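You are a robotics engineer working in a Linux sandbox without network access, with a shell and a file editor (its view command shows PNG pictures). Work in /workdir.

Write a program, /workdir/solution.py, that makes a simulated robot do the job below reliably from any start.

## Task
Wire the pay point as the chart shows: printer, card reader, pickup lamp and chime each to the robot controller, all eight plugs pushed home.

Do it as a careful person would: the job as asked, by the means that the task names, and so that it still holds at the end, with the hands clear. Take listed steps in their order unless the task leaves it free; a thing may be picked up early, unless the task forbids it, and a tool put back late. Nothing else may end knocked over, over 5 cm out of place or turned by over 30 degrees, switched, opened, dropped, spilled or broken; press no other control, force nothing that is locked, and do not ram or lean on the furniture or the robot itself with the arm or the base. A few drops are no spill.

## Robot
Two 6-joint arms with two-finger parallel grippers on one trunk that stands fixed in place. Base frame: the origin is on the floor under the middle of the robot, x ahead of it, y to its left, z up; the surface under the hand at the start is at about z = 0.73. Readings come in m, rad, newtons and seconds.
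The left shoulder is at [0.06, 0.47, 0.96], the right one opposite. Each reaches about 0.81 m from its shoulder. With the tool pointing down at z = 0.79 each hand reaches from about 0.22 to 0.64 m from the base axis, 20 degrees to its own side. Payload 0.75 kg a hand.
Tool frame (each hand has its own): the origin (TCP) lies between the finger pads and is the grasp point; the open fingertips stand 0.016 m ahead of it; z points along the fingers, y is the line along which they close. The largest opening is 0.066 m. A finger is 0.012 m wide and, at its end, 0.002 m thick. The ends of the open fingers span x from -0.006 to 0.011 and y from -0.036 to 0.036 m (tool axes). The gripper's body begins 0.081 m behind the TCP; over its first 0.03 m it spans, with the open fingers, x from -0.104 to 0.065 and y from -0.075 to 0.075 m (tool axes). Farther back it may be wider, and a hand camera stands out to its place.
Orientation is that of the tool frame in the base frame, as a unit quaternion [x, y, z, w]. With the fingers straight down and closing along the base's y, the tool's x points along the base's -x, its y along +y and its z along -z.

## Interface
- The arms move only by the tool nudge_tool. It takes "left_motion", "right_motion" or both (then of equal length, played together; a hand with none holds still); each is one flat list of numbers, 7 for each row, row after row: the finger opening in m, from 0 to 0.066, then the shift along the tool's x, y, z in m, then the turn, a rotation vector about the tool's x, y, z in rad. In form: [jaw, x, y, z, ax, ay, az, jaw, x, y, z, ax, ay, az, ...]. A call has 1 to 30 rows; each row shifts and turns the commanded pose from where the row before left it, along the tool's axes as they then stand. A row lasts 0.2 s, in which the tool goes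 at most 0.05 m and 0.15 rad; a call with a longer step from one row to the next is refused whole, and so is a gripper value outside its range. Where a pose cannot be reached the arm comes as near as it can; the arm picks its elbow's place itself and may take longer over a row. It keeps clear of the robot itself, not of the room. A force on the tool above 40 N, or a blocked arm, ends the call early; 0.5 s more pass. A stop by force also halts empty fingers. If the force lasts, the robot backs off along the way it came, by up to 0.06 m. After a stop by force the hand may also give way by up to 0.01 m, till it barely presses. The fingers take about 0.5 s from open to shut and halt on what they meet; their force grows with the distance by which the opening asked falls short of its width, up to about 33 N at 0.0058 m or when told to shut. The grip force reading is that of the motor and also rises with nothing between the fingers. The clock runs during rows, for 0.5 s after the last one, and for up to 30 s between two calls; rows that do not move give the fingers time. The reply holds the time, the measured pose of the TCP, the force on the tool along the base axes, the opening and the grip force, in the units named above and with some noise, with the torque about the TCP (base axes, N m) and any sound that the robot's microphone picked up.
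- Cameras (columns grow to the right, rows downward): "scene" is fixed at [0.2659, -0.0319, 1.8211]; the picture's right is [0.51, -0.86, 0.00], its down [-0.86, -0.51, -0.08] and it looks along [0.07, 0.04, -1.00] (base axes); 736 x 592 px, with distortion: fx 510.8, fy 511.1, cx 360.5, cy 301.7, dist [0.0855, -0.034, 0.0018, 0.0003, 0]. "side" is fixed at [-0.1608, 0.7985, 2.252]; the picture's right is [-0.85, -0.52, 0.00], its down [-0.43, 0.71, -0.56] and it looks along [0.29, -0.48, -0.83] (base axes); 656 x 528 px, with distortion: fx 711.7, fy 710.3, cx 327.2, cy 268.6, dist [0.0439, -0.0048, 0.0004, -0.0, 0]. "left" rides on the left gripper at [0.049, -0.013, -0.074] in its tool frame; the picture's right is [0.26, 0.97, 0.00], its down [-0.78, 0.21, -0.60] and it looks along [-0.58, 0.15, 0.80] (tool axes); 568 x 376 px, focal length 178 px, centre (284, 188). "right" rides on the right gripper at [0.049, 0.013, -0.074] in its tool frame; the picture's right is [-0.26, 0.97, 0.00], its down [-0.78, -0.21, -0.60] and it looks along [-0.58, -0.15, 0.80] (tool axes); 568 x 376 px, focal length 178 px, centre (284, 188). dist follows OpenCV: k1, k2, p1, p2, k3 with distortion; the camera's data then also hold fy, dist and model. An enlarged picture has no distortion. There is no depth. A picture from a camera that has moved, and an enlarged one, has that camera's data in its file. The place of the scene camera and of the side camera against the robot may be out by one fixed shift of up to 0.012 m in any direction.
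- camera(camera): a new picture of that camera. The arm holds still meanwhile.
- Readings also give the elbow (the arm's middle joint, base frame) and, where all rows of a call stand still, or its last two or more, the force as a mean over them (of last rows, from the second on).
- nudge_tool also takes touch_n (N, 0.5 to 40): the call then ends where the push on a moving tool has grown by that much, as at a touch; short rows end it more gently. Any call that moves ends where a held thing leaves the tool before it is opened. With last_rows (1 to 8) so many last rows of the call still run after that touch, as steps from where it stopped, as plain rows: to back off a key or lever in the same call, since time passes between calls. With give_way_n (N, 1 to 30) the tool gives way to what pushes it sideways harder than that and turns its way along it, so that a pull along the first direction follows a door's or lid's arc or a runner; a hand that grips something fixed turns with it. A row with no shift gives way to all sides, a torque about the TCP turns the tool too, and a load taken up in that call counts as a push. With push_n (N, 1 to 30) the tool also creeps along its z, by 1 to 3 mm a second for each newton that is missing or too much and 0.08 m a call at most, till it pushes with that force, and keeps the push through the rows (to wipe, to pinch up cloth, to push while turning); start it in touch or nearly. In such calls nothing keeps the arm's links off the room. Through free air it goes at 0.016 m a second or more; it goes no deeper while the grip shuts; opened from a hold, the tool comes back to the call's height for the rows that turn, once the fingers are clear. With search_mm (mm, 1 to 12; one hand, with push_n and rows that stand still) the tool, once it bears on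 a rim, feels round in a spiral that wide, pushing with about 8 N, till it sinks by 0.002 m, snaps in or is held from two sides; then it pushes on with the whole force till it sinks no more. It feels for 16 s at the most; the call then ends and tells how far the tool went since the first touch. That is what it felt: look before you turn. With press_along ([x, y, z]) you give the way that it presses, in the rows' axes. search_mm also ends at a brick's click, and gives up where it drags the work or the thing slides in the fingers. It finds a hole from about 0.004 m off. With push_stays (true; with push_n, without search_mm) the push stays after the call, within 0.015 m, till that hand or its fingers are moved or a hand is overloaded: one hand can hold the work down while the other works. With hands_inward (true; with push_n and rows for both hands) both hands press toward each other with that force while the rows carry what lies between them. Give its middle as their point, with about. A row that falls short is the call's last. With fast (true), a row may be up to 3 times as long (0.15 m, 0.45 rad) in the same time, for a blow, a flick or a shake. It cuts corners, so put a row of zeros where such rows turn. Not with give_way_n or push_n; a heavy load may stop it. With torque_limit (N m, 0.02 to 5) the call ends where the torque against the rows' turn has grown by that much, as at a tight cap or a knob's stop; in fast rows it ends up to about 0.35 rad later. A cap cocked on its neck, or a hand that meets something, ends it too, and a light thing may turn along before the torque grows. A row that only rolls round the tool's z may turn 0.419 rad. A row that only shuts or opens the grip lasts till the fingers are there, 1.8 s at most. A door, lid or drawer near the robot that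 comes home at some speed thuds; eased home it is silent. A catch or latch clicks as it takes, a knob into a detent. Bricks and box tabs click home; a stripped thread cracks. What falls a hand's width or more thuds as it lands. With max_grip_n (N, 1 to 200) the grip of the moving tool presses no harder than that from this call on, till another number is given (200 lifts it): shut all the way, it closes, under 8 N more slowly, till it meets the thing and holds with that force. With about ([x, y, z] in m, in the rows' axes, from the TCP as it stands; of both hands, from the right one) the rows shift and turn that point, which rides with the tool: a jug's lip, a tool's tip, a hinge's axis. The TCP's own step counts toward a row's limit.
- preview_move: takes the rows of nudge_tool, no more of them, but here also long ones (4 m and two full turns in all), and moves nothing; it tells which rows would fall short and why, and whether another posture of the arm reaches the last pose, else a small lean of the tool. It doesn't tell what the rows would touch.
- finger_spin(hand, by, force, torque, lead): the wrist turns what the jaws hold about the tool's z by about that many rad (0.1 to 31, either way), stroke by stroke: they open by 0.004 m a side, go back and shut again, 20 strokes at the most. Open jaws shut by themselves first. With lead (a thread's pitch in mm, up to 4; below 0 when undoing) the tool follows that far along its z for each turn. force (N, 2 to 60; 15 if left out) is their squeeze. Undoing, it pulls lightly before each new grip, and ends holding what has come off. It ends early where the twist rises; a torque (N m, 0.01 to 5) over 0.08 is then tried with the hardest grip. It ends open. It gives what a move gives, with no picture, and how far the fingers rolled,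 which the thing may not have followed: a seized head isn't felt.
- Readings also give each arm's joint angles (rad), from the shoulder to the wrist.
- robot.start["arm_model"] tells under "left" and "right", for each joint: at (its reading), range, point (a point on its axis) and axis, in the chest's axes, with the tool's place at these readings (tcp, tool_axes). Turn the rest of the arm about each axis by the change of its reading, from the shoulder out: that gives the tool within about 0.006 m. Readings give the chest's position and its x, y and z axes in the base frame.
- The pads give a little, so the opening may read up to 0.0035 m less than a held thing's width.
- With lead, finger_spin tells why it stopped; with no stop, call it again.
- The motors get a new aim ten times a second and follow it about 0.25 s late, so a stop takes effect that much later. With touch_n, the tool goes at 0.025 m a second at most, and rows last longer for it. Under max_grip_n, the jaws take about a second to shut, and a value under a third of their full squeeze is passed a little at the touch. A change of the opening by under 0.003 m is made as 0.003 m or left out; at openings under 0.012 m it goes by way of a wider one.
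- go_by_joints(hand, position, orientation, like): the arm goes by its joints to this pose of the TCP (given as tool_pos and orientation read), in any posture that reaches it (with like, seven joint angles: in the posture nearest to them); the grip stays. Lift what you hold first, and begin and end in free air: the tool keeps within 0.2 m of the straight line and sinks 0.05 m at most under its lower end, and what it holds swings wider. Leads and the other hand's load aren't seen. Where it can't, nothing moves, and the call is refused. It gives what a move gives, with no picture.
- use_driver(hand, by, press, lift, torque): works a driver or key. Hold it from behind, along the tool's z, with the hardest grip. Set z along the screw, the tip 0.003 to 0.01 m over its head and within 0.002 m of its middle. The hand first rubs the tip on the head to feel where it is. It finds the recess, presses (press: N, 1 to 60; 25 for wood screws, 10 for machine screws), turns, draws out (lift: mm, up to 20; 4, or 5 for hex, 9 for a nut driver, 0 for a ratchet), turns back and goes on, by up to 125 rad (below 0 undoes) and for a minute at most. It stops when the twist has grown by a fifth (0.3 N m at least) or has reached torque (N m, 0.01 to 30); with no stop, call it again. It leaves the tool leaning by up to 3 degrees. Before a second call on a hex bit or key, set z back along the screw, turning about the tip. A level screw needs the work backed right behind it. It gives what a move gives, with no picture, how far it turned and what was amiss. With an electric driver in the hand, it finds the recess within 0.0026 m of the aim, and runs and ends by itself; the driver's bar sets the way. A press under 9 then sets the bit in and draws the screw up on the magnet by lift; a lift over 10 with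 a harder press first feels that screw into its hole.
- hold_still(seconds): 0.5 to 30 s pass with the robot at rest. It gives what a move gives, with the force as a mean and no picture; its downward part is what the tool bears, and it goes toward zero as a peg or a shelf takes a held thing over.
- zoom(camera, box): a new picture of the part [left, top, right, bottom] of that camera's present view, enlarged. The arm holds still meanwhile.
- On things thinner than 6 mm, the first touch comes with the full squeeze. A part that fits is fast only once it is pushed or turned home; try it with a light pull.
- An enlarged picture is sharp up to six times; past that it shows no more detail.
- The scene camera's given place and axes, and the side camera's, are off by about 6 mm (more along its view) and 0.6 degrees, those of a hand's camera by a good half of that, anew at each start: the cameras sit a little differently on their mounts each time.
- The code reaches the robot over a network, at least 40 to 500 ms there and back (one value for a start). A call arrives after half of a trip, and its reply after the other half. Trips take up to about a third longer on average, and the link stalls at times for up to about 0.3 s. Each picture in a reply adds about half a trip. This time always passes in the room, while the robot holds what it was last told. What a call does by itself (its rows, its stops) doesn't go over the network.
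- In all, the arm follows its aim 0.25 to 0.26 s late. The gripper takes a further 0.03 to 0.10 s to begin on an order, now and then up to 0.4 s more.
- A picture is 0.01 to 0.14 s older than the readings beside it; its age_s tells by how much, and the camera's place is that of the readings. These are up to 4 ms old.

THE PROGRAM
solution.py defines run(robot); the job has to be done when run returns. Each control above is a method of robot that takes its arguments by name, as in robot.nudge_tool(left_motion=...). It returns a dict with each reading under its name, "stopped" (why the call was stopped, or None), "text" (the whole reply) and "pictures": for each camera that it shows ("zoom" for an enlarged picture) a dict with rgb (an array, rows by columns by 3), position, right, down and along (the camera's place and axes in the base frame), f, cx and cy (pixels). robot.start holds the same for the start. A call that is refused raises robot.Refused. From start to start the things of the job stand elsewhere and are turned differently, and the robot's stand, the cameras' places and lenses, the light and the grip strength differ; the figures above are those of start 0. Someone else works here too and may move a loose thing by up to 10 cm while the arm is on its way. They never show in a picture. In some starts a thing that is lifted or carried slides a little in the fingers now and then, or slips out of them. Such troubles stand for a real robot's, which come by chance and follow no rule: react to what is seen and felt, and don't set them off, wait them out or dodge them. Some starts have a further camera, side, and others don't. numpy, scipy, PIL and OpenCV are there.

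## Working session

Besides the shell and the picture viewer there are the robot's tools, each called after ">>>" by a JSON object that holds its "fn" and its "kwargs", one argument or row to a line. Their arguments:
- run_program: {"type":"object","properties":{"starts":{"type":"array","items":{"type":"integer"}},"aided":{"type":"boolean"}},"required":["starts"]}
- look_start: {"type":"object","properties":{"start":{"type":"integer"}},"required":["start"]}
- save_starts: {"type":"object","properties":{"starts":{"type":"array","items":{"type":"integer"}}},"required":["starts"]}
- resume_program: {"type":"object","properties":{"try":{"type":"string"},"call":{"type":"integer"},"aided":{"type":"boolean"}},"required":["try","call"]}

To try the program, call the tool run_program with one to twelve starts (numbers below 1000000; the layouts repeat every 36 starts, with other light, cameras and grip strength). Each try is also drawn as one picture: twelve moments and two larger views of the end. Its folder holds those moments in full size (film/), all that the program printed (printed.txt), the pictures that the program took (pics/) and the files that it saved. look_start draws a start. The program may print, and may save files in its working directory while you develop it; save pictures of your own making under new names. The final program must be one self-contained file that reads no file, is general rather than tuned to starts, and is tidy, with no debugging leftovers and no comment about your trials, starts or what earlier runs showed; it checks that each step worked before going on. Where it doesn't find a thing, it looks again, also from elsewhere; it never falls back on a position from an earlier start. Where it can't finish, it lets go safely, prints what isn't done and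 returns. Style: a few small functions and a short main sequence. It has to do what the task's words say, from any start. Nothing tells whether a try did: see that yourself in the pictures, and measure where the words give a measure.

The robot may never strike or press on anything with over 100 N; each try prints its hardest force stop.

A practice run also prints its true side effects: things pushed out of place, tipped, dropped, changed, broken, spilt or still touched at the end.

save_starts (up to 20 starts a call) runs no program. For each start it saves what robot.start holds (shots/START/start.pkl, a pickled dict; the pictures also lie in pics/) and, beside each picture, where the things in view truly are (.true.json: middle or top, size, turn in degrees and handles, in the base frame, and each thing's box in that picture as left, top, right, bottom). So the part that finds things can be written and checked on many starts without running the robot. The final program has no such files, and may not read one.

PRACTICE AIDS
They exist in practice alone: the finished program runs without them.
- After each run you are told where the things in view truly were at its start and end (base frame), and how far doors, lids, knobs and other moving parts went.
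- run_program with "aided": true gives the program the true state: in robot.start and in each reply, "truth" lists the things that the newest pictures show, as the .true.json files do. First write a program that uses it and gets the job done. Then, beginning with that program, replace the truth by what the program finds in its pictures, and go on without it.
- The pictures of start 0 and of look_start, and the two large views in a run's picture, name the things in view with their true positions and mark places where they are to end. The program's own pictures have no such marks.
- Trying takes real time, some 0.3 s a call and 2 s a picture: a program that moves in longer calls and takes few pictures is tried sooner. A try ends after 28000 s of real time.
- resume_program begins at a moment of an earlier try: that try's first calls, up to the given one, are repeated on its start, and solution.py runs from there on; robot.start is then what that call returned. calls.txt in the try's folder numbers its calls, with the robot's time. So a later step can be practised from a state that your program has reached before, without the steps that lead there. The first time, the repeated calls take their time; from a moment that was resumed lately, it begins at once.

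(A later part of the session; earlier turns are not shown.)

View /workdir/v/a.png

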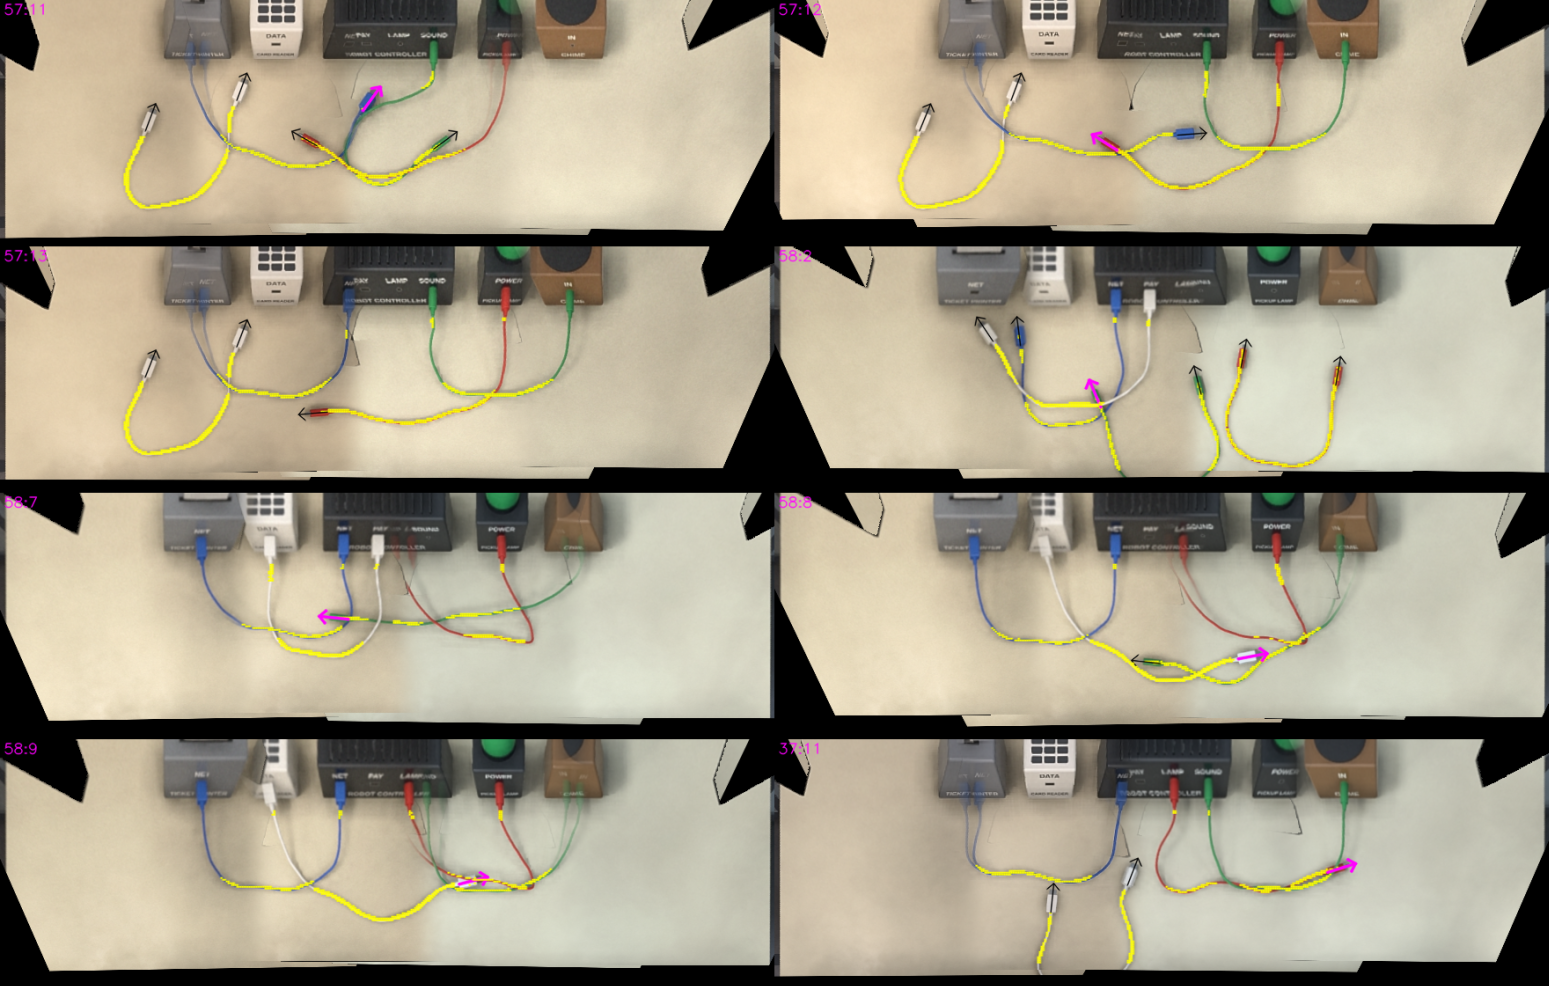

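```bash
cd /workdir && wc -l src/*.py && cat src/g_plan.py
```

```text
  107 src/a_geometry.py
  126 src/b_lettering.py
  104 src/c_plugs.py
  254 src/d_arm.py
   61 src/dev.py
   38 src/dev2.py
   91 src/e_scene.py
   17 src/exp2.py
   95 src/exp3.py
   39 src/exp4.py
  120 src/exp5.py
   43 src/exp6.py
   46 src/exp7.py
   34 src/exp8.py
  223 src/f_handling.py
  232 src/g_plan.py
   28 src/old_dev2.py
  119 src/old_handling.py
 1777 total


# ---------------------------------------------------------------- what to do next

# How far the fingers may lean forward, on a plug and on a cable.
TILTS, UPRIGHT = np.radians([10, 22, 26, 32, 38]), np.radians([6, 20])
# The longest way that a cable spans with some slack to spare.
SPAN = 0.29


def hand_points(jaw):
    """Points round the fingers and on the front of the gripper's body."""
    cuts = [finger(side, jaw, length)[3:] for side in (-1, 1) for length in (0, 7, 15, 25, 40, 60, 80, 97)]
    fingers = [grid(*np.linspace(cut.min(0), cut.max(0), 3).T[:2], cut[:1, 2]) for cut in cuts]
    return np.concatenate([*fingers, grid(np.linspace(-104, 65, 6), np.linspace(-75, 75, 5), [-81]) * MM])


def tilts_for(lead):
    """The tilts for plugging in; the white plug's outline is clear only with its tip hidden behind it."""
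    return TILTS[3:] if lead is WHITE else TILTS[1:]


def tail(plug):
    return carry(plug, -X * 0.042)


def course(a, b):
    """Points along the way that a cable is likely to take between two plugs."""
    bow = max(0.02, 0.6 * (SPAN + 0.07 - norm(tail(a) - tail(b))))
    t = np.linspace(0, 1, 30)[:, None]
    knots = tail(a), tail(a) - bow * a[:3, 0], tail(b) - bow * b[:3, 0], tail(b)
    return sum(share * t ** i * (1 - t) ** (3 - i) * knot for i, (share, knot) in enumerate(zip((1, 3, 3, 1), knots)))


class Wiring:
    """What is plugged in so far, and the choice of the next step."""

    def __init__(self, arms):
        self.arms, self.scene = arms, None
        self.plugged, self.tugged, self.tries, self.dice = {}, [], Counter(), np.random.default_rng(0)

    def missing(self):
        return [socket for socket in SOCKETS if socket not in self.plugged or self.plugged[socket][0, 3] < -0.003]

    def use(self, arm):
        """Gets the other arm out of this one's way."""
        for other in self.arms:
            if other is not arm and (other.tool()[1, 3] - other.middle) * other.sign < 0.36:
                other.go(lookout(other, 0.4))
        return arm

    def survey(self):
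        """Looks over the whole table, each time from slightly different places."""
        views = []
        for arm in sorted(self.arms, key=lambda arm: abs(arm.tool()[1, 3] - arm.middle)):
            self.use(arm).jaw = OPEN
            for side in (0.13, 0.4):
                arm.go(frame(self.dice.uniform(-0.025, 0.025, 3)) @ lookout(arm, side))
                views.append(arm.look([-0.12, arm.middle + 0.88 * side * arm.sign, 0], 1.9))
                arm.locate(views[-1])
        self.scene = Scene(views)

    def check(self, lead, socket):
        arm = max(self.arms, key=lambda arm: (home(socket)[1, 3] - arm.middle) * arm.sign)
        plug = inspect(self.use(arm), lead, socket)
        self.plugged.pop(socket, None)
        if plug is not None:
            self.plugged[socket] = plug

    def check_all(self, leads=LEADS):
        pairs = [(lead, socket) for lead in leads for socket in lead.sockets if self.tries["plug", socket]]
        for lead, socket in sorted(pairs, key=lambda pair: SOCKETS[pair[1]]):
            self.check(lead, socket)

    def strain(self, arm, lead, plug, tilt):
        """How ill it suits an arm to hold a plug so; infinite if it cannot, or would hit something."""
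        pose = astride(lead, plug, tilt)
        points = carry(pose, hand_points(lead.width + SPARE))
        plugs = [other[:3, 3] + [[-0.045, -0.008, -0.008], [0, 0.008, 0.008]]
                 for other in self.plugged.values() if norm((other - plug)[:3, 3]) > 0.02]
        if any(((points > low - 0.005) & (points < high + 0.005)).all(1).any() for low, high in [*BOXES, CHART, *plugs]):
            return np.inf
        q = arm.joints(pose)
        if q is None or q[2] < 0.45 or q[4] < 0.2 or abs(q[3]) > 1.3:
            return np.inf
        return max(0.9 - q[2], 0) + 2 * max(0.35 - q[4], 0) + 0.3 * tilt

    def easiest(self, lead, plugs, tilts=TILTS):
        """The least strain, with its arm and tilt, of taking a plug at the first pose and holding it at the last."""
        weights = [0.3] * (len(plugs) - 1) + [1]
        return min(((sum(weight * self.strain(arm, lead, plug, tilt) for weight, plug in zip(weights, plugs)), arm, tilt)
                    for arm in self.arms for tilt in tilts), key=lambda way: way[0])

    def upset(self, lead, plug, goal, partner):
        """How much bringing a plug to goal would loop the cable, drag the partner and cover other plugs."""
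        looped = (tail(plug) - tail(partner))[1] * (tail(goal) - tail(partner))[1] < 0
        way = course(goal, partner)
        others = [carry(other, -X * 0.015) for each in LEADS if each is not lead for other in self.scene.plugs[each]]
        covers = sum(norm((way - other)[:, :2], axis=1).min() < 0.035 for other in others)
        return 0.4 * looped + 1.5 * max(norm(tail(goal) - tail(partner)) - SPAN, 0) + 0.3 * covers

    def options(self, lead):
        """The steps that would get a lead on: cost, name and action."""
        free = [socket for socket in lead.sockets if socket not in self.plugged]
        plugs = sorted(self.scene.plugs[lead][:len(free)], key=lambda plug: -tail(plug)[1])
        fixed = [self.plugged[socket] for socket in lead.sockets if socket in self.plugged]
        for socket in set(lead.sockets) & set(self.plugged) & set(self.missing()):
            yield -3, ("push", socket), partial(self.connect, push_again, lead, self.plugged[socket], socket)
        if len(plugs) < len(free):
            yield 2 if fixed else -1, ("fetch", lead.colour), partial(self.draw_out, lead, None, plugs + fixed, fixed)
            free.sort(key=lambda socket: sum(abs(home(socket) - plug)[1, 3] for plug in plugs))
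        for plug, socket in zip(plugs, free):
            partners = [other for other in plugs + fixed if other is not plug]
            cost = 0.1 * (lead in (WHITE, RED)) + 1.2 * (not partners)
            stuck, covered = self.easiest(lead, [plug])[0] == np.inf, self.scene.covered(lead, plug)
            yield (-2 if stuck else 1 if covered else 1.8), ("free", socket), partial(self.draw_out, lead, plug, partners, fixed)
            if not stuck:
                cost += 1.6 * covered
                direct, best = (self.easiest(lead, poses, tilts_for(lead))[0] for poses in ([plug, home(socket)], [home(socket)]))
                upset = sum(self.upset(lead, plug, home(socket), partner) for partner in partners)
                if direct < best + 0.5 or self.tries["move", socket] > 1 and direct < np.inf:
                    yield cost + upset, ("plug", socket), partial(self.connect, plug_in, lead, plug, socket)
                else:
                    yield cost + upset + 0.1, ("move", socket), partial(self.hand_over, lead, plug, socket, fixed)

    def connect(self, action, lead, plug, socket):
        _, arm, tilt = self.easiest(lead, [plug, home(socket)], tilts_for(lead))
        action(self.use(arm), lead, plug, tilt, socket)
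        self.check(lead, socket)

    def hand_over(self, lead, plug, socket, fixed):
        """Lays a plug where the arm that reaches its socket can take it."""
        _, taker, tilt = self.easiest(lead, [home(socket)], tilts_for(lead))
        ideal, ways = np.array([-0.13, home(socket)[1, 3], lead.height / 2]), []
        for shift in grid([-0.07, -0.035, 0, 0.035], np.arange(-0.09, 0.1, 0.03), [0]):
            spot = frame(ideal + shift)
            strain, arm, lean = self.easiest(lead, [plug, spot])
            cost = strain + self.strain(taker, lead, spot, tilt) + 3 * norm(shift) + self.scene.covered(lead, spot, -50, 15)
            ways.append((cost + 2 * any(norm(tail(spot) - tail(end)) > SPAN for end in fixed), arm, lean, spot))
        cost, arm, lean, spot = min(ways, key=lambda way: way[0])
        if cost == np.inf:
            raise Trouble(f"there is no place to hand the {lead.colour} plug over")
        relay(self.use(arm), lead, plug, lean, spot)

    def holds(self, lead, plug, partners):
        """Where the lead's cable can be gripped: bare stretches first, near the plug or else far from its partner."""
        def rank(spot):
            ends = [-norm(spot[:3, 3] - tail(partner)) for partner in partners] if plug is None else [norm(spot[:3, 3] - tail(plug))]
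            tried = sum(norm((spot - other)[:3, 3]) < 0.025 for other in self.tugged)
            return sum(ends) + 2 * max(spot[0, 3] + 0.06, 0) + 0.1 * tried

        spots = sorted(self.scene.cable(lead), key=rank)[:180:3]
        return sorted(spots, key=partial(self.scene.covered, lead))

    def draw_out(self, lead, plug, partners, fixed):
        """Draws a plug that is hidden (None), covered or hard to get at into the open by its cable."""
        for spot in self.holds(lead, plug, partners):
            if self.easiest(lead, [spot], UPRIGHT)[0] == np.inf:
                continue
            end = frame([spot[0, 3] + 0.09, *spot[1:3, 3]]) if plug is None else plug
            ways = []
            for shift in grid([0, -0.04, -0.08, -0.12], [-0.06, 0, 0.06], [0]):
                way, after = [frame(shift * share) @ spot for share in (0.25, 0.5, 0.75, 1)], frame(shift) @ end
                strain, arm, tilt = self.easiest(lead, [spot, way[1], way[3]], UPRIGHT)
                taut = any(norm(tail(after) - tail(partner)) > max(SPAN, norm(tail(end) - tail(partner))) for partner in fixed)
                if shift.any() and strain < np.inf and not taut and way[3][0, 3] > -0.28:
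                    cost = (0.4 * sum(self.scene.covered(lead, pose) for pose in way) + 1.5 * self.scene.covered(lead, after, -35, 10)
                            + min(self.easiest(lead, [after])[0], 2) + 5 * abs(after[0, 3] + 0.11)
                            + 4 * abs(shift[1]) + 0.2 * self.dice.random())
                    ways.append((cost, arm, tilt, shift))
            if ways:
                _, arm, tilt, shift = min(ways, key=lambda way: way[0])
                self.tugged.append(spot)
                return tug(self.use(arm), astride(lead, spot, tilt), shift)
        raise Trouble(f"there is no stretch of the {lead.colour} cable to take it by")

    def advance(self):
        """Looks over the table and takes the best next step."""
        self.survey()
        self.check_all([lead for lead in LEADS
                        if len(self.scene.plugs[lead]) + sum(socket in self.plugged for socket in lead.sockets) != 2])
        steps = [option for lead in LEADS for option in self.options(lead)]
        if steps:
            _, name, action = min(steps, key=lambda option: option[0] + 0.7 * self.tries[option[1]])
            self.tries[name] += 1
            action()


def lookout(arm, side):
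    """A pose high over the table, so far to the arm's side of the robot's middle."""
    return hand_pose([-0.2, arm.middle + side * arm.sign, 0.35], -0.25 * arm.sign, 0.03)


def calibrate(arm):
    """Learns how the camera sits on the hand and where the devices are."""
    for x, y in ((-0.22, 0.25), (-0.26, 0.15), (-0.2, 0.35)):
        arm.go(hand_pose([x, y * arm.sign, 0.16], 0, 0))
        if arm.find_fingers():
            break
    seen = 0
    for x, y, z in ((-0.17, 0.25, 0.17), (-0.14, 0.1, 0.12), (-0.17, 0.18, 0.14), (-0.2, 0.3, 0.15), (-0.2, 0.1, 0.15)):
        arm.go(hand_pose([x, y * arm.sign, z], 0, 0.65))
        seen += arm.locate(arm.look([0, y * arm.sign, 0.035], 2))
        if seen == 2:
            return
    raise Trouble(f"the {arm.side} camera does not find the devices")


def run(robot):
    faces = Faces()
    wiring = Wiring([Arm(robot, side, faces) for side in ("left", "right")])
    try:
        for arm in wiring.arms:
            calibrate(wiring.use(arm))
    except Trouble as trouble:
        return print(f"Nothing is wired: {trouble}.")
    for _ in range(40):
        try:
            wiring.advance()
            if not wiring.missing():
                wiring.check_all()
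        except Trouble as trouble:
            print(f"Starting over with this step: {trouble}.")
            for arm in wiring.arms:
                if arm.tool()[2, 3] < 0.2:
                    give_up(arm)
        if not wiring.missing():
            break
    for arm in wiring.arms:
        with suppress(Trouble):
            arm.go(lookout(arm, 0.4))
    print(f"Not plugged in: {', '.join(wiring.missing())}." if wiring.missing() else "All eight plugs are home.")
```

```bash
cd /workdir && cat src/f_handling.py
```

```text
# ---------------------------------------------------------------- handling a plug

# The corner of a finger that comes nearest the table, and how far behind a plug's shoulder it belongs.
LOW, GRASP = np.array([7.5, 0, 16]) * MM, 0.019
SPARE = 0.018
# Heights on the way down to a grip, and the share of the joints' play that is left at each.
DESCENT = (0.05, 0.6), (0.02, 0.2)


def heading(pose):
    return np.arctan2(pose[1, 0], pose[0, 0])


def home(socket):
    """The pose of a plug that is home in this socket."""
    return frame(np.array([0, SOCKETS[socket][0], SOCKET_HEIGHT]) * MM)


def astride(lead, plug, tilt, above=0.0):
    """The tool with its fingers either side of a plug, or so far above that."""
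    pose = hand_pose((0, 0, 0), heading(plug), tilt)
    pose[:3, 3] = carry(plug, -X * GRASP) + Z * (above + 0.0007 - lead.height / 2) - carry(pose, LOW)
    return pose


def sight(arm, lead, plug, spread):
    """Looks closely at a plug that is not in the hand; gives its pose and how well that fits."""
    arm.locate(arm.look([0, plug[1, 3], 0.03], 2))
    return fit_plug(arm.look(carry(plug, -X * 0.012), 3.5), lead, plug, spread)


def sink(arm, pose, short):
    """Lowers the open fingers toward pose, unless the hand meets something."""
    arm.near(pose, short)
    if arm.wrench[2] > 9 and (arm.tool() - pose)[2, 3] > 0.005:
        raise Trouble(f"something is under the {arm.side} hand")


def pinch(arm, pose):
    """Lowers the fingers the last bit of the way to pose and shuts them."""
    sink(arm, frame(Z * 0.009) @ pose, 0)
    for _ in range(3):
        sink(arm, pose, 0)
        if (arm.tool() - pose)[2, 3] < (0.0035 if arm.wrench[2] > 5 else 0.001):
            break
    if (arm.tool() - pose)[2, 3] > 0.004:
        raise Trouble(f"something is under the {arm.side} fingers")
    arm.grip(0)


def check_grip(arm, lead):
    if not -0.003 < arm.width - lead.width < -0.0002:
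        raise Trouble(f"the fingers do not hold the {lead.colour} plug alone")


def take(arm, lead, plug, tilt, spread):
    """Grips a plug; gives its pose in the hand."""
    arm.jaw = lead.width + SPARE
    arm.go(frame(-X * 0.02) @ astride(lead, plug, tilt, 0.1))
    sense = arm.senses(astride(lead, plug, tilt), -Z)
    for above, short in DESCENT:
        sink(arm, astride(lead, plug, tilt, above), short * sense)
        plug, quality = sight(arm, lead, plug, spread)
        if quality < 0.55:
            raise Trouble(f"the {lead.colour} plug is not where it was seen")
    pinch(arm, astride(lead, plug, tilt))
    check_grip(arm, lead)
    held = inv(arm.tool()) @ plug
    held[:3, :3], held[1, 3] = hand_pose((0, 0, 0), 0, tilt)[:3, :3].T, 0
    return held


def lift(arm, held):
    """Draws a gripped plug back, from under what may hang over its nose, and raises it."""
    back = -0.035 * (arm.tool() @ held)[:3, 0]
    arm.go(frame([min(back[0], 0), back[1], 0.008]) @ arm.tool(), 0.02)
    x, _, z = arm.tool()[:3, 3]
    arm.go(frame([min(-0.07 - x, 0), 0, 0.09 - z]) @ arm.tool(), 0.02)


def lower(arm):
    """Brings the fingers straight down to the table."""
    for height in (0.012, 0.002):
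        arm.near(frame(Z * min(height - carry(arm.tool(), LOW)[2], 0)) @ arm.tool(), 0)


def let_go(arm):
    arm.grip(min(max(arm.jaw, arm.width + SPARE), OPEN))
    arm.go(frame([-0.012, 0, 0.05]) @ arm.tool(), 0.02)


def give_up(arm):
    """Sets down what the fingers hold, clear of the devices, and takes the hand away."""
    with suppress(Trouble):
        if arm.jaw == 0 and arm.width > 0.002 and carry(arm.tool(), LOW)[2] > 0.015:
            arm.go(frame(X * min(-0.11 - arm.tool()[0, 3], 0)) @ arm.tool(), 0.02)
            lower(arm)
    with suppress(Trouble):
        let_go(arm)


def relay(arm, lead, plug, tilt, spot):
    """Lays a plug down at another spot."""
    lift(arm, take(arm, lead, plug, tilt, LYING))
    arm.go(astride(lead, spot, tilt, 0.06), 0.025)
    lower(arm)
    let_go(arm)


def tug(arm, pose, shift):
    """Grips a cable with the tool at pose and draws it along, with the fingers above other cables."""
    arm.jaw = 0.026
    arm.go(frame([-0.02, 0, 0.1]) @ pose)
    arm.locate(arm.look([0, pose[1, 3], 0.03], 2))
    sense = arm.senses(pose, -Z)
    for above, short in DESCENT:
        sink(arm, frame(Z * above) @ pose, short * sense)
    pinch(arm, pose)
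    if not 0.001 < arm.width < 0.009:
        raise Trouble("the fingers do not hold the cable alone")
    arm.go(frame(Z * 0.028) @ pose, 0.02)
    arm.go(frame(shift + Z * 0.028) @ pose, 0.015)
    lower(arm)
    let_go(arm)


class Insertion:
    """A held plug on its way into a socket. Depths are those of its tip behind the device's face."""

    def __init__(self, arm, lead, held, socket):
        self.arm, self.lead, self.home = arm, lead, home(socket)
        self.held = self.first = held
        arm.heard.clear()

    def at(self, depth):
        return frame(X * (depth - self.lead.reach)) @ self.home @ inv(self.held)

    def tip(self):
        return carry(self.arm.tool() @ self.held, X * self.lead.reach) - self.home[:3, 3]

    def look(self, first=False):
        """Sees how the plug sits in the fingers now, and where the hand is."""
        arm, lead = self.arm, self.lead
        check_grip(arm, lead)
        view = arm.look(carry(arm.tool() @ self.held, [-0.004, 0, 0.002]), 3.6)
        tool, plug, quality = arm.tool(view.q), None, 0.45
        for times in (0.07, 0.35, 1, 2.5)[first:]:
            if quality < 0.85:
                fit = fit_plug(view, lead, tool @ self.held, HELD * times)
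                plug, quality = fit if fit[1] > quality + 0.1 else (plug, quality)
        if plug is None:
            raise Trouble(f"the {lead.colour} plug does not show well in the fingers")
        view.hidden += [carry(plug, lead.body), carry(plug, lead.tip)]
        arm.locate(view)
        self.held = inv(tool) @ plug
        slip = step(self.first, self.held)
        if abs(slip[4]) > 0.22 or not -0.006 < slip[0] < 0.009:
            raise Trouble(f"the {lead.colour} plug has slid in the fingers")

    def line_up(self):
        """Comes down over any cables to just before the socket."""
        arm = self.arm
        arm.go(frame(Z * 0.04) @ self.at(-0.055), 0.025)
        arm.locate(arm.look(self.home[:3, 3], 2))
        self.look()
        sense = arm.senses(self.at(0), X)
        arm.near(frame(Z * 0.005) @ self.at(-0.028), sense)
        arm.near(self.at(-0.02), 0.4 * sense)
        arm.near(self.at(-0.014), 0.2 * sense, 0.012)
        self.look()
        for depth in (-0.006, -0.002):
            arm.near(self.at(depth), 0, 0.012)

    def enter(self):
        """Puts the tip into the socket, feeling for it if the tip lands on the rim."""
        self.arm.near(self.at(0.0035), 0, 0.012)
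        if self.tip()[0] < 0.0012 and norm(self.tip()[1:]) < 0.003:
            self.arm.play([self.arm.q] * 3, push_n=8, search_mm=3, press_along=self.held[:3, 0].tolist())
            if "snap" not in self.arm.heard:
                self.look()
        return self.tip()[0] > 0.0012 and norm(self.tip()[1:]) < 0.003 or "snap" in self.arm.heard

    def lean(self, depth, force):
        self.arm.press(self.at(depth), X * force, self.home[:3, 3])

    def push_home(self):
        """Pushes straight along the plug, harder as it resists, till it snaps in; then lets go."""
        force = 4
        while "snap" not in self.arm.heard and force < 27 and self.tip()[0] < self.lead.reach + 0.003:
            depth = self.tip()[0]
            self.lean(depth + 0.001, force)
            force += 3 * (self.tip()[0] < depth + 0.0007)
        self.lean(self.tip()[0], 0)
        let_go(self.arm)


def plug_in(arm, lead, plug, tilt, socket):
    insertion = Insertion(arm, lead, take(arm, lead, plug, tilt, LYING), socket)
    lift(arm, insertion.held)
    insertion.look(first=True)
    for _ in range(3):
        insertion.line_up()
        if insertion.enter():
            return insertion.push_home()
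        arm.go(frame(-X * 0.015) @ arm.tool(), 0.012)
    raise Trouble(f"the {lead.colour} plug does not find {socket}")


def push_again(arm, lead, plug, tilt, socket):
    Insertion(arm, lead, take(arm, lead, plug, tilt, PLUGGED), socket).push_home()


def inspect(arm, lead, socket):
    """The pose of the plug that is in this socket, or None."""
    arm.jaw = OPEN
    for back, tilt in ((0.025, 0.2), (0.035, 0.5)):
        arm.go(frame(-X * back) @ astride(lead, home(socket), tilt, 0.05))
        plug, quality = sight(arm, lead, frame(-X * 0.002) @ home(socket), PLUGGED)
        if quality > 0.65:
            return plug
    return None
```

```bash
cd /workdir && cat src/e_scene.py
```

```text
# ---------------------------------------------------------------- the table

# Opposite corners of printer, reader, controller, lamp, the lamp's dome and chime.
BOXES = MM * np.array([[(0, 266, 0), (90, 382, 92)], [(0, 152, 0), (76, 230, 72)], [(0, -110, 0), (72, 110, 80)],
                       [(0, -228, 0), (72, -154, 73)], [(11, -216, 73), (61, -166, 129)], [(0, -365, 0), (72, -269, 78)]])
CHART = MM * np.array([(90, -400, 0), (300, 400, 300)])


def grid(*axes):
    return np.stack(np.meshgrid(*axes, indexing="ij"), -1).reshape(-1, len(axes))


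def tints(view):
    """For each lead, how much each pixel has its colour; not a number where the table is hidden."""
    smooth = cv2.GaussianBlur(view.rgb, (0, 0), 0.7)
    hidden = cv2.dilate(shade(view, view.hidden + [grid(*box.T) for box in [*BOXES, CHART]]), np.ones((3, 3)))
    maps = {lead: lead.likeness(smooth, view.table) * (1 - hidden) for lead in LEADS}
    # Metal tips and the fringe of the blue lead look white, too.
    maps[WHITE] *= 1 - cv2.dilate(maps[BLUE], np.ones((7, 7)))
    _, labels, stats, _ = cv2.connectedComponentsWithStats(np.uint8(maps[WHITE] > 0.45))
    maps[WHITE] *= (np.hypot(*stats[:, 2:4].T) > 26)[labels]
    return {lead: np.where(hidden, np.float32("nan"), image) for lead, image in maps.items()}


def find_plugs(view, lead, tint):
    """What looks like this lead's plugs, lying on the table in a picture, each with a score."""
    corner = np.array([0.12, 0.62, lead.height / 2])
    plan = view.flatten(np.nan_to_num(tint), corner, -Y * MM, -X * MM, (1240, 460))
    blobs = cv2.morphologyEx(np.uint8(plan > 0.5), cv2.MORPH_OPEN, cv2.getStructuringElement(cv2.MORPH_ELLIPSE, (9, 9)))
    _, _, stats, middles = cv2.connectedComponentsWithStats(cv2.dilate(blobs, np.ones((7, 7))))
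    half, side = lead.length / 2, lead.width / 2 + 0.008
    probes = np.array([(x, y, 1) for x in np.linspace(-half, half, 5) * 0.9 for y in (-0.003, 0.003)]
                      + [(-half - x, 0, 1.5) for x in (0.006, 0.01, 0.014, 0.018)]
                      + [(half + x, 0, -1) for x in (0.016, 0.02, 0.024)]
                      + [(x, y, -0.7) for x in (-half, 0, half) for y in (-side, side)])
    for area, (column, row) in zip(stats[1:, cv2.CC_STAT_AREA], middles[1:]):
        if 0.9 < area * MM * MM / (lead.length * lead.width) < 5:
            poses = [frame(corner - [row * MM, column * MM, 0], Z * a) for a in np.radians(np.arange(0, 360, 4))]
            points = np.array([carry(pose, probes * [1, 1, 0]) for pose in poses])
            scores = sample(plan, (corner - points)[..., 1::-1] / MM) @ probes[:, 2] / 16
            best = np.convolve(np.tile(scores, 3), np.ones(5), "same")[90:180].argmax()
            if scores[best] > 0.45:
                pose, quality = fit_plug(view, lead, poses[best] @ frame(X * half), LYING)
                yield scores[best] + quality, pose


class Scene:
    """The table as the hand cameras see it from above."""

    def __init__(self, views):
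        self.views = [(view, tints(view)) for view in views]
        self.bold = {lead: [cv2.dilate(np.nan_to_num(maps[lead]), np.ones((4, 4))) + 0 * maps[lead] for _, maps in self.views]
                     for lead in LEADS}
        self.plugs = {lead: self.lying(lead) for lead in LEADS}

    def shows(self, lead, points):
        """From 0 to 1, how much all the pictures that see a point have the lead's colour there."""
        values = []
        for (view, _), image in zip(self.views, self.bold[lead]):
            pixels = view.project(points).clip(0, np.subtract(view.grey.shape[::-1], 1)).round().astype(int)
            values.append(np.where(view.sees(points), image[pixels[..., 1], pixels[..., 0]], np.nan))
        return np.nan_to_num(np.fmin.reduce(values))

    def lying(self, lead):
        """The lead's plugs that lie on the table, the clearest first."""
        found, plugs = [plug for view, maps in self.views for plug in find_plugs(view, lead, maps[lead])], []
        for score, pose in sorted(found, key=lambda plug: -plug[0]):
            body = carry(pose, grid(np.arange(-27, 0, 3), [0], [0]) * MM)
            apart = all(norm(body[4] - carry(other, X * -0.015)) > 0.012 for other in plugs)
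            if score > 1.15 and apart and self.shows(lead, body).mean() > 0.5:
                plugs.append(pose)
        return plugs[:2]

    def covered(self, lead, pose, back=-26, front=-4):
        """Whether another lead lies or hangs where the fingers come down beside a plug's pose."""
        side = lead.width / MM / 2 + 12
        points = carry(pose, grid(np.arange(back, front, 3), np.arange(-side, side, 3), np.arange(2, 46, 3) - lead.height / MM / 2) * MM)
        return any((self.shows(other, points) > 0.5).sum() > 5 for other in LEADS if other is not lead)

    def cable(self, lead):
        """Poses, like those of a plug, by which the fingers would grip a bare stretch of the lead's cable."""
        points = grid(np.arange(-280, -20, 3), np.arange(-620, 620, 3), [2.5]) * MM
        points = points[self.shows(lead, points) > 0.5]
        turns = [frame(turn=Z * a) for a in np.radians(np.arange(-90, 90, 10))]
        probes = np.r_[grid(np.arange(-16, 17, 4), [0], [0]), grid([-8, 0, 8], [-12, -9, 9, 12], [0])] * MM
        values = self.shows(lead, points[:, None, None] + np.array([carry(turn, probes) for turn in turns]))
        scores = values[..., :9].mean(-1) - values[..., 9:].max(-1)
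        return [frame([x, y, lead.height / 2]) @ turns[np.convolve(np.tile(row, 3), np.ones(3), "same")[18:36].argmax()]
                @ frame(X * 0.014) for (x, y, _), row in zip(points, scores) if row.max() > 0.55]
```

```bash
cd /workdir && cat src/a_geometry.py src/c_plugs.py
```

```text
"""Wires the pay point: each lead joins one device to the robot controller.

All places are in the row's frame: its origin is on the table under the middle of the
controller's face, x runs into the faces, y to the left and z up.
"""
from collections import Counter
from contextlib import suppress
from functools import partial

import cv2
import numpy as np
from numpy.linalg import inv, norm
from PIL import Image, ImageDraw, ImageFont
from scipy.optimize import least_squares
from scipy.spatial.transform import Rotation

MM = 0.001
X, Y, Z = np.eye(3)


class Trouble(Exception):
    """A step did not work."""


# ---------------------------------------------------------------- geometry

def frame(shift=(0, 0, 0), turn=(0, 0, 0)):
    pose = np.eye(4)
    pose[:3, :3], pose[:3, 3] = cv2.Rodrigues(np.array(turn, float))[0], shift
    return pose


def offset(six):
    return frame(six[:3], six[3:])


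def step(a, b):
    """Shift and turn that lead from pose a to pose b, in a's axes."""
    rel = inv(a) @ b
    return np.r_[rel[:3, 3], Rotation.from_matrix(rel[:3, :3]).as_rotvec()]


def carry(pose, points):
    return np.asarray(points) @ pose[:3, :3].T + pose[:3, 3]


def estimate(errors, mean, cov, guess=None):
    """Updates a Gaussian belief by errors that are given in standard deviations, some of them wild."""
    root = np.linalg.cholesky(cov)

    def residuals(u):
        e = errors(mean + root @ u)
        return np.r_[np.sign(e) * np.sqrt(4 * np.log1p(e * e / 4)), u]

    first = np.zeros(len(mean)) if guess is None else np.linalg.solve(root, guess - mean)
    fit = least_squares(residuals, first, xtol=1e-5, ftol=1e-4, max_nfev=40)
    return mean + root @ fit.x, root @ inv(fit.jac.T @ fit.jac) @ root.T


class View:
    """A picture with the pose of its camera."""

    def __init__(self, picture):
        self.rgb = picture["rgb"].astype(np.float32)
        self.grey = self.rgb.mean(2)
        axes = Rotation.from_matrix(np.transpose([picture[k] for k in ("right", "down", "along")]))
        self.pose = frame(picture["position"], axes.as_rotvec())
        self.lens = np.array([[picture["f"], 0, picture["cx"]], [0, picture["f"], picture["cy"]], [0, 0, 1.0]])
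        self.hidden = []

    def project(self, points, pose=None):
        rays = carry(inv(self.pose if pose is None else pose), points) @ self.lens.T
        return rays[..., :2] / np.maximum(rays[..., 2:], 1e-6)

    def sees(self, points):
        pixels = self.project(points)
        return ((pixels > 0) & (pixels < np.subtract(self.grey.shape[::-1], 1))).all(-1)

    def flatten(self, image, corner, across, down, size, border=cv2.BORDER_CONSTANT):
        """The image as it lies on a plane, with the given steps from pixel to pixel."""
        warp = self.lens @ self.pose[:3, :3].T @ np.c_[across, down, corner - self.pose[:3, 3]]
        return cv2.warpPerspective(image, warp, size, flags=cv2.INTER_LINEAR | cv2.WARP_INVERSE_MAP, borderMode=border)


def sample(image, pixels):
    pixels = pixels.astype(np.float32)
    return cv2.remap(image, pixels[..., 0], pixels[..., 1], cv2.INTER_LINEAR, borderMode=cv2.BORDER_REPLICATE)


def outline(view, corners, pose, count):
    """Points along the silhouette of a convex solid, and their outward directions in the picture."""
    pixels = view.project(carry(pose, corners))
    hull = cv2.convexHull(pixels.astype(np.float32), returnPoints=False)[:, 0]
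    hull = np.r_[hull, hull[0]]
    sides = np.diff(pixels[hull], axis=0)
    run = np.r_[0, np.cumsum(norm(sides, axis=1))]
    at = (np.arange(count) + 0.5) / count * run[-1]
    along = sides[np.searchsorted(run, at) - 1]
    points = np.transpose([np.interp(at, run, c) for c in corners[hull].T])
    return points, np.c_[along[:, 1], -along[:, 0]] / norm(along, axis=1)[:, None]


def strongest(scores, steps):
    """Along each line of scores, the place of the highest and its value (0 at a line's end)."""
    rows, top = np.arange(len(scores)), np.clip(scores.argmax(1), 1, len(steps) - 2)
    a, b, c = (scores[rows, top + i] for i in (-1, 0, 1))
    return steps[top] + np.clip(summit(a, b, c), -1, 1) * (steps[1] - steps[0]), b * ((b >= a) & (b >= c))


# ---------------------------------------------------------------- the plugs

def solid(back, front, width, height, radius):
    """Points on a bar along x with rounded edges (mm); without height it is round."""
    turns = (np.arange(32) + 0.5) * np.pi / 16
    circle = np.c_[np.cos(turns), np.sin(turns)]
    core = np.sign(circle) * (np.array([width, height]) / 2 - radius) if height else circle * (width / 2 - radius)
    return MM * np.concatenate([np.c_[np.full(32, end + way * radius * (np.sin(a) - 1)), core + circle * radius * np.cos(a)]
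                                for end, way in ((back, -1), (front, 1)) for a in np.linspace(0, np.pi / 2, 4)])


class Lead:
    """A lead and its plugs. A plug's frame is on its axis where body and metal tip meet; x points forward."""

    def __init__(self, colour, body, tip, sockets):
        self.colour, self.sockets = colour, sockets
        self.length, self.width, self.height = 0.03, body[0] * MM, (body[1] or body[0]) * MM
        self.reach = tip[0] * MM
        self.body = solid(-30, 0, *body, 2) if body[1] else np.r_[solid(-30, -1, *body, 1), solid(-1, 0, *body, 0.05)]
        self.tip = solid(-1, tip[0] - 1, *tip[1:], 0.2)
        self.boot = np.r_[solid(-30, -29, 9, 0, 0.1), solid(-42, -30, 6, 0, 0.1)]

    def likeness(self, rgb, table):
        """From 0 to 1, how much each pixel has the lead's colour, given the table's."""
        tones = np.log(rgb + 10) - np.log(table + 10)
        r, g, b = np.moveaxis(tones, -1, 0)
        if self.colour == "white":
            hue = np.minimum((b - (r + g) / 2) / 0.08, 3 - np.ptp(tones, axis=-1) / 0.2)
            return np.clip(np.minimum(hue, (g + 0.7) / 0.25), 0, 1).astype(np.float32)
        hue = dict(red=(r - np.maximum(g, b) - 0.25) / 0.6, green=(g - (r + b) / 2 - np.maximum(b - g, 0) * 2) / 0.5,
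                   blue=(b - np.maximum(r, g) - 0.15) / 0.5)[self.colour]
        return np.clip(hue, 0, 1).astype(np.float32)

    def parts(self, inside, outside):
        """From 0 to 1, how much two samples of colour and likeness look like the two sides of a plug's outline."""
        change = inside - outside
        if self.colour == "white":
            return inside[..., 3] * np.clip(np.maximum(2 * change[..., 3], change[..., 2] / 15), 0, 1)
        return np.clip(2 * change[..., 3], 0, 1)


BLUE = Lead("blue", (15, 14), (13, 11.7, 8), ("printer NET", "controller NET"))
WHITE = Lead("white", (17, 12), (9, 12, 4.5), ("reader DATA", "controller PAY"))
GREEN = Lead("green", (12, 0), (14, 3.5, 0), ("controller SOUND", "chime IN"))
RED = Lead("red", (13, 0), (9.5, 5.5, 0), ("controller LAMP", "lamp POWER"))
LEADS = [BLUE, GREEN, WHITE, RED]


def shade(view, solids):
    """The pixels that these convex solids cover."""
    mask = np.zeros(view.grey.shape, np.uint8)
    for points in solids:
        cv2.fillConvexPoly(mask, cv2.convexHull(np.clip(view.project(points), -9999, 9999).round().astype(np.int32)), 1)
    return mask


# How far a plug may be shifted and turned from where it is looked for.
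LYING = np.array([0.004, 0.004, 0.0007, 0.02, 0.02, 0.15])
HELD = np.array([0.003, 0.0005, 0.003, 0.01, 0.1, 0.01])
PLUGGED = np.array([0.004, 0.0005, 0.0005, 0.02, 0.05, 0.07])


def fit_plug(view, lead, pose, spread):
    """Draws a plug's pose to its outline in a picture; also gives the share of the outline that fits."""
    pixel = norm(pose[:3, 3] - view.pose[:3, 3]) / view.lens[0, 0]
    smooth = cv2.GaussianBlur(view.rgb, (0, 0), 0.8)
    layers, dice = np.dstack([smooth, lead.likeness(smooth, view.table)]), np.random.default_rng(0)

    def contrast(pixels, normals, gap):
        inside, outside = (sample(layers, pixels + normals * way * gap) for way in (-1, 1))
        return norm((inside - outside)[..., :3], axis=-1), lead.parts(inside, outside)

    def rim(now):
        points, normals = outline(view, lead.body, now, 120)
        covered = shade(view, [carry(now, lead.boot), *view.hidden[:1]])
        shown = (sample(covered, view.project(carry(now, points))[None] + normals * 2)[0] == 0) & view.sees(carry(now, points))
        return points[shown], normals[shown]

    six = np.zeros(6)
    for width, gap in ((1.2, 1.2), (0.4, 0.7)):
        points, normals = rim(pose @ offset(six))
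        if len(points) < 30:
            return pose, 0
        trials = six + dice.normal(size=(4000, 6)) * spread * width * (np.arange(4000) > 0)[:, None]
        moved = np.einsum("nij,mj->nmi", Rotation.from_rotvec(trials[:, 3:]).as_matrix(), points) + trials[:, None, :3]
        edge, parts = contrast(view.project(carry(pose, moved)), normals, max(1.5, gap * MM / pixel))
        six = trials[((np.minimum(edge / 20, 1) * parts).mean(1) - 0.005 * ((trials / spread) ** 2).sum(1)).argmax()]
    for reach in np.maximum(np.array([1.5, 1, 0.6]) * MM / pixel, 2.5):
        points, normals = rim(pose @ offset(six))
        if len(points) < 30:
            return pose, 0
        pixels, steps = view.project(carry(pose @ offset(six), points)), np.linspace(-reach, reach, 33)
        lines = pixels[:, None] + normals[:, None] * steps[:, None]
        scores = contrast(lines, normals[:, None], 1)[0] * contrast(lines, normals[:, None], max(1.5, 0.4 * MM / pixel))[1]
        along, strength = strongest(scores, steps)
        good, pixels = strength > 4, pixels + normals * along[:, None]

        def errors(trial):
            return ((view.project(carry(pose @ offset(trial), points)) - pixels) * normals).sum(1)[good] * 3 / reach

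        six = estimate(errors, np.zeros(6), np.diag(spread ** 2), six)[0]
    return pose @ offset(six), (abs(errors(six)) < 1.5).sum() / len(points)
```

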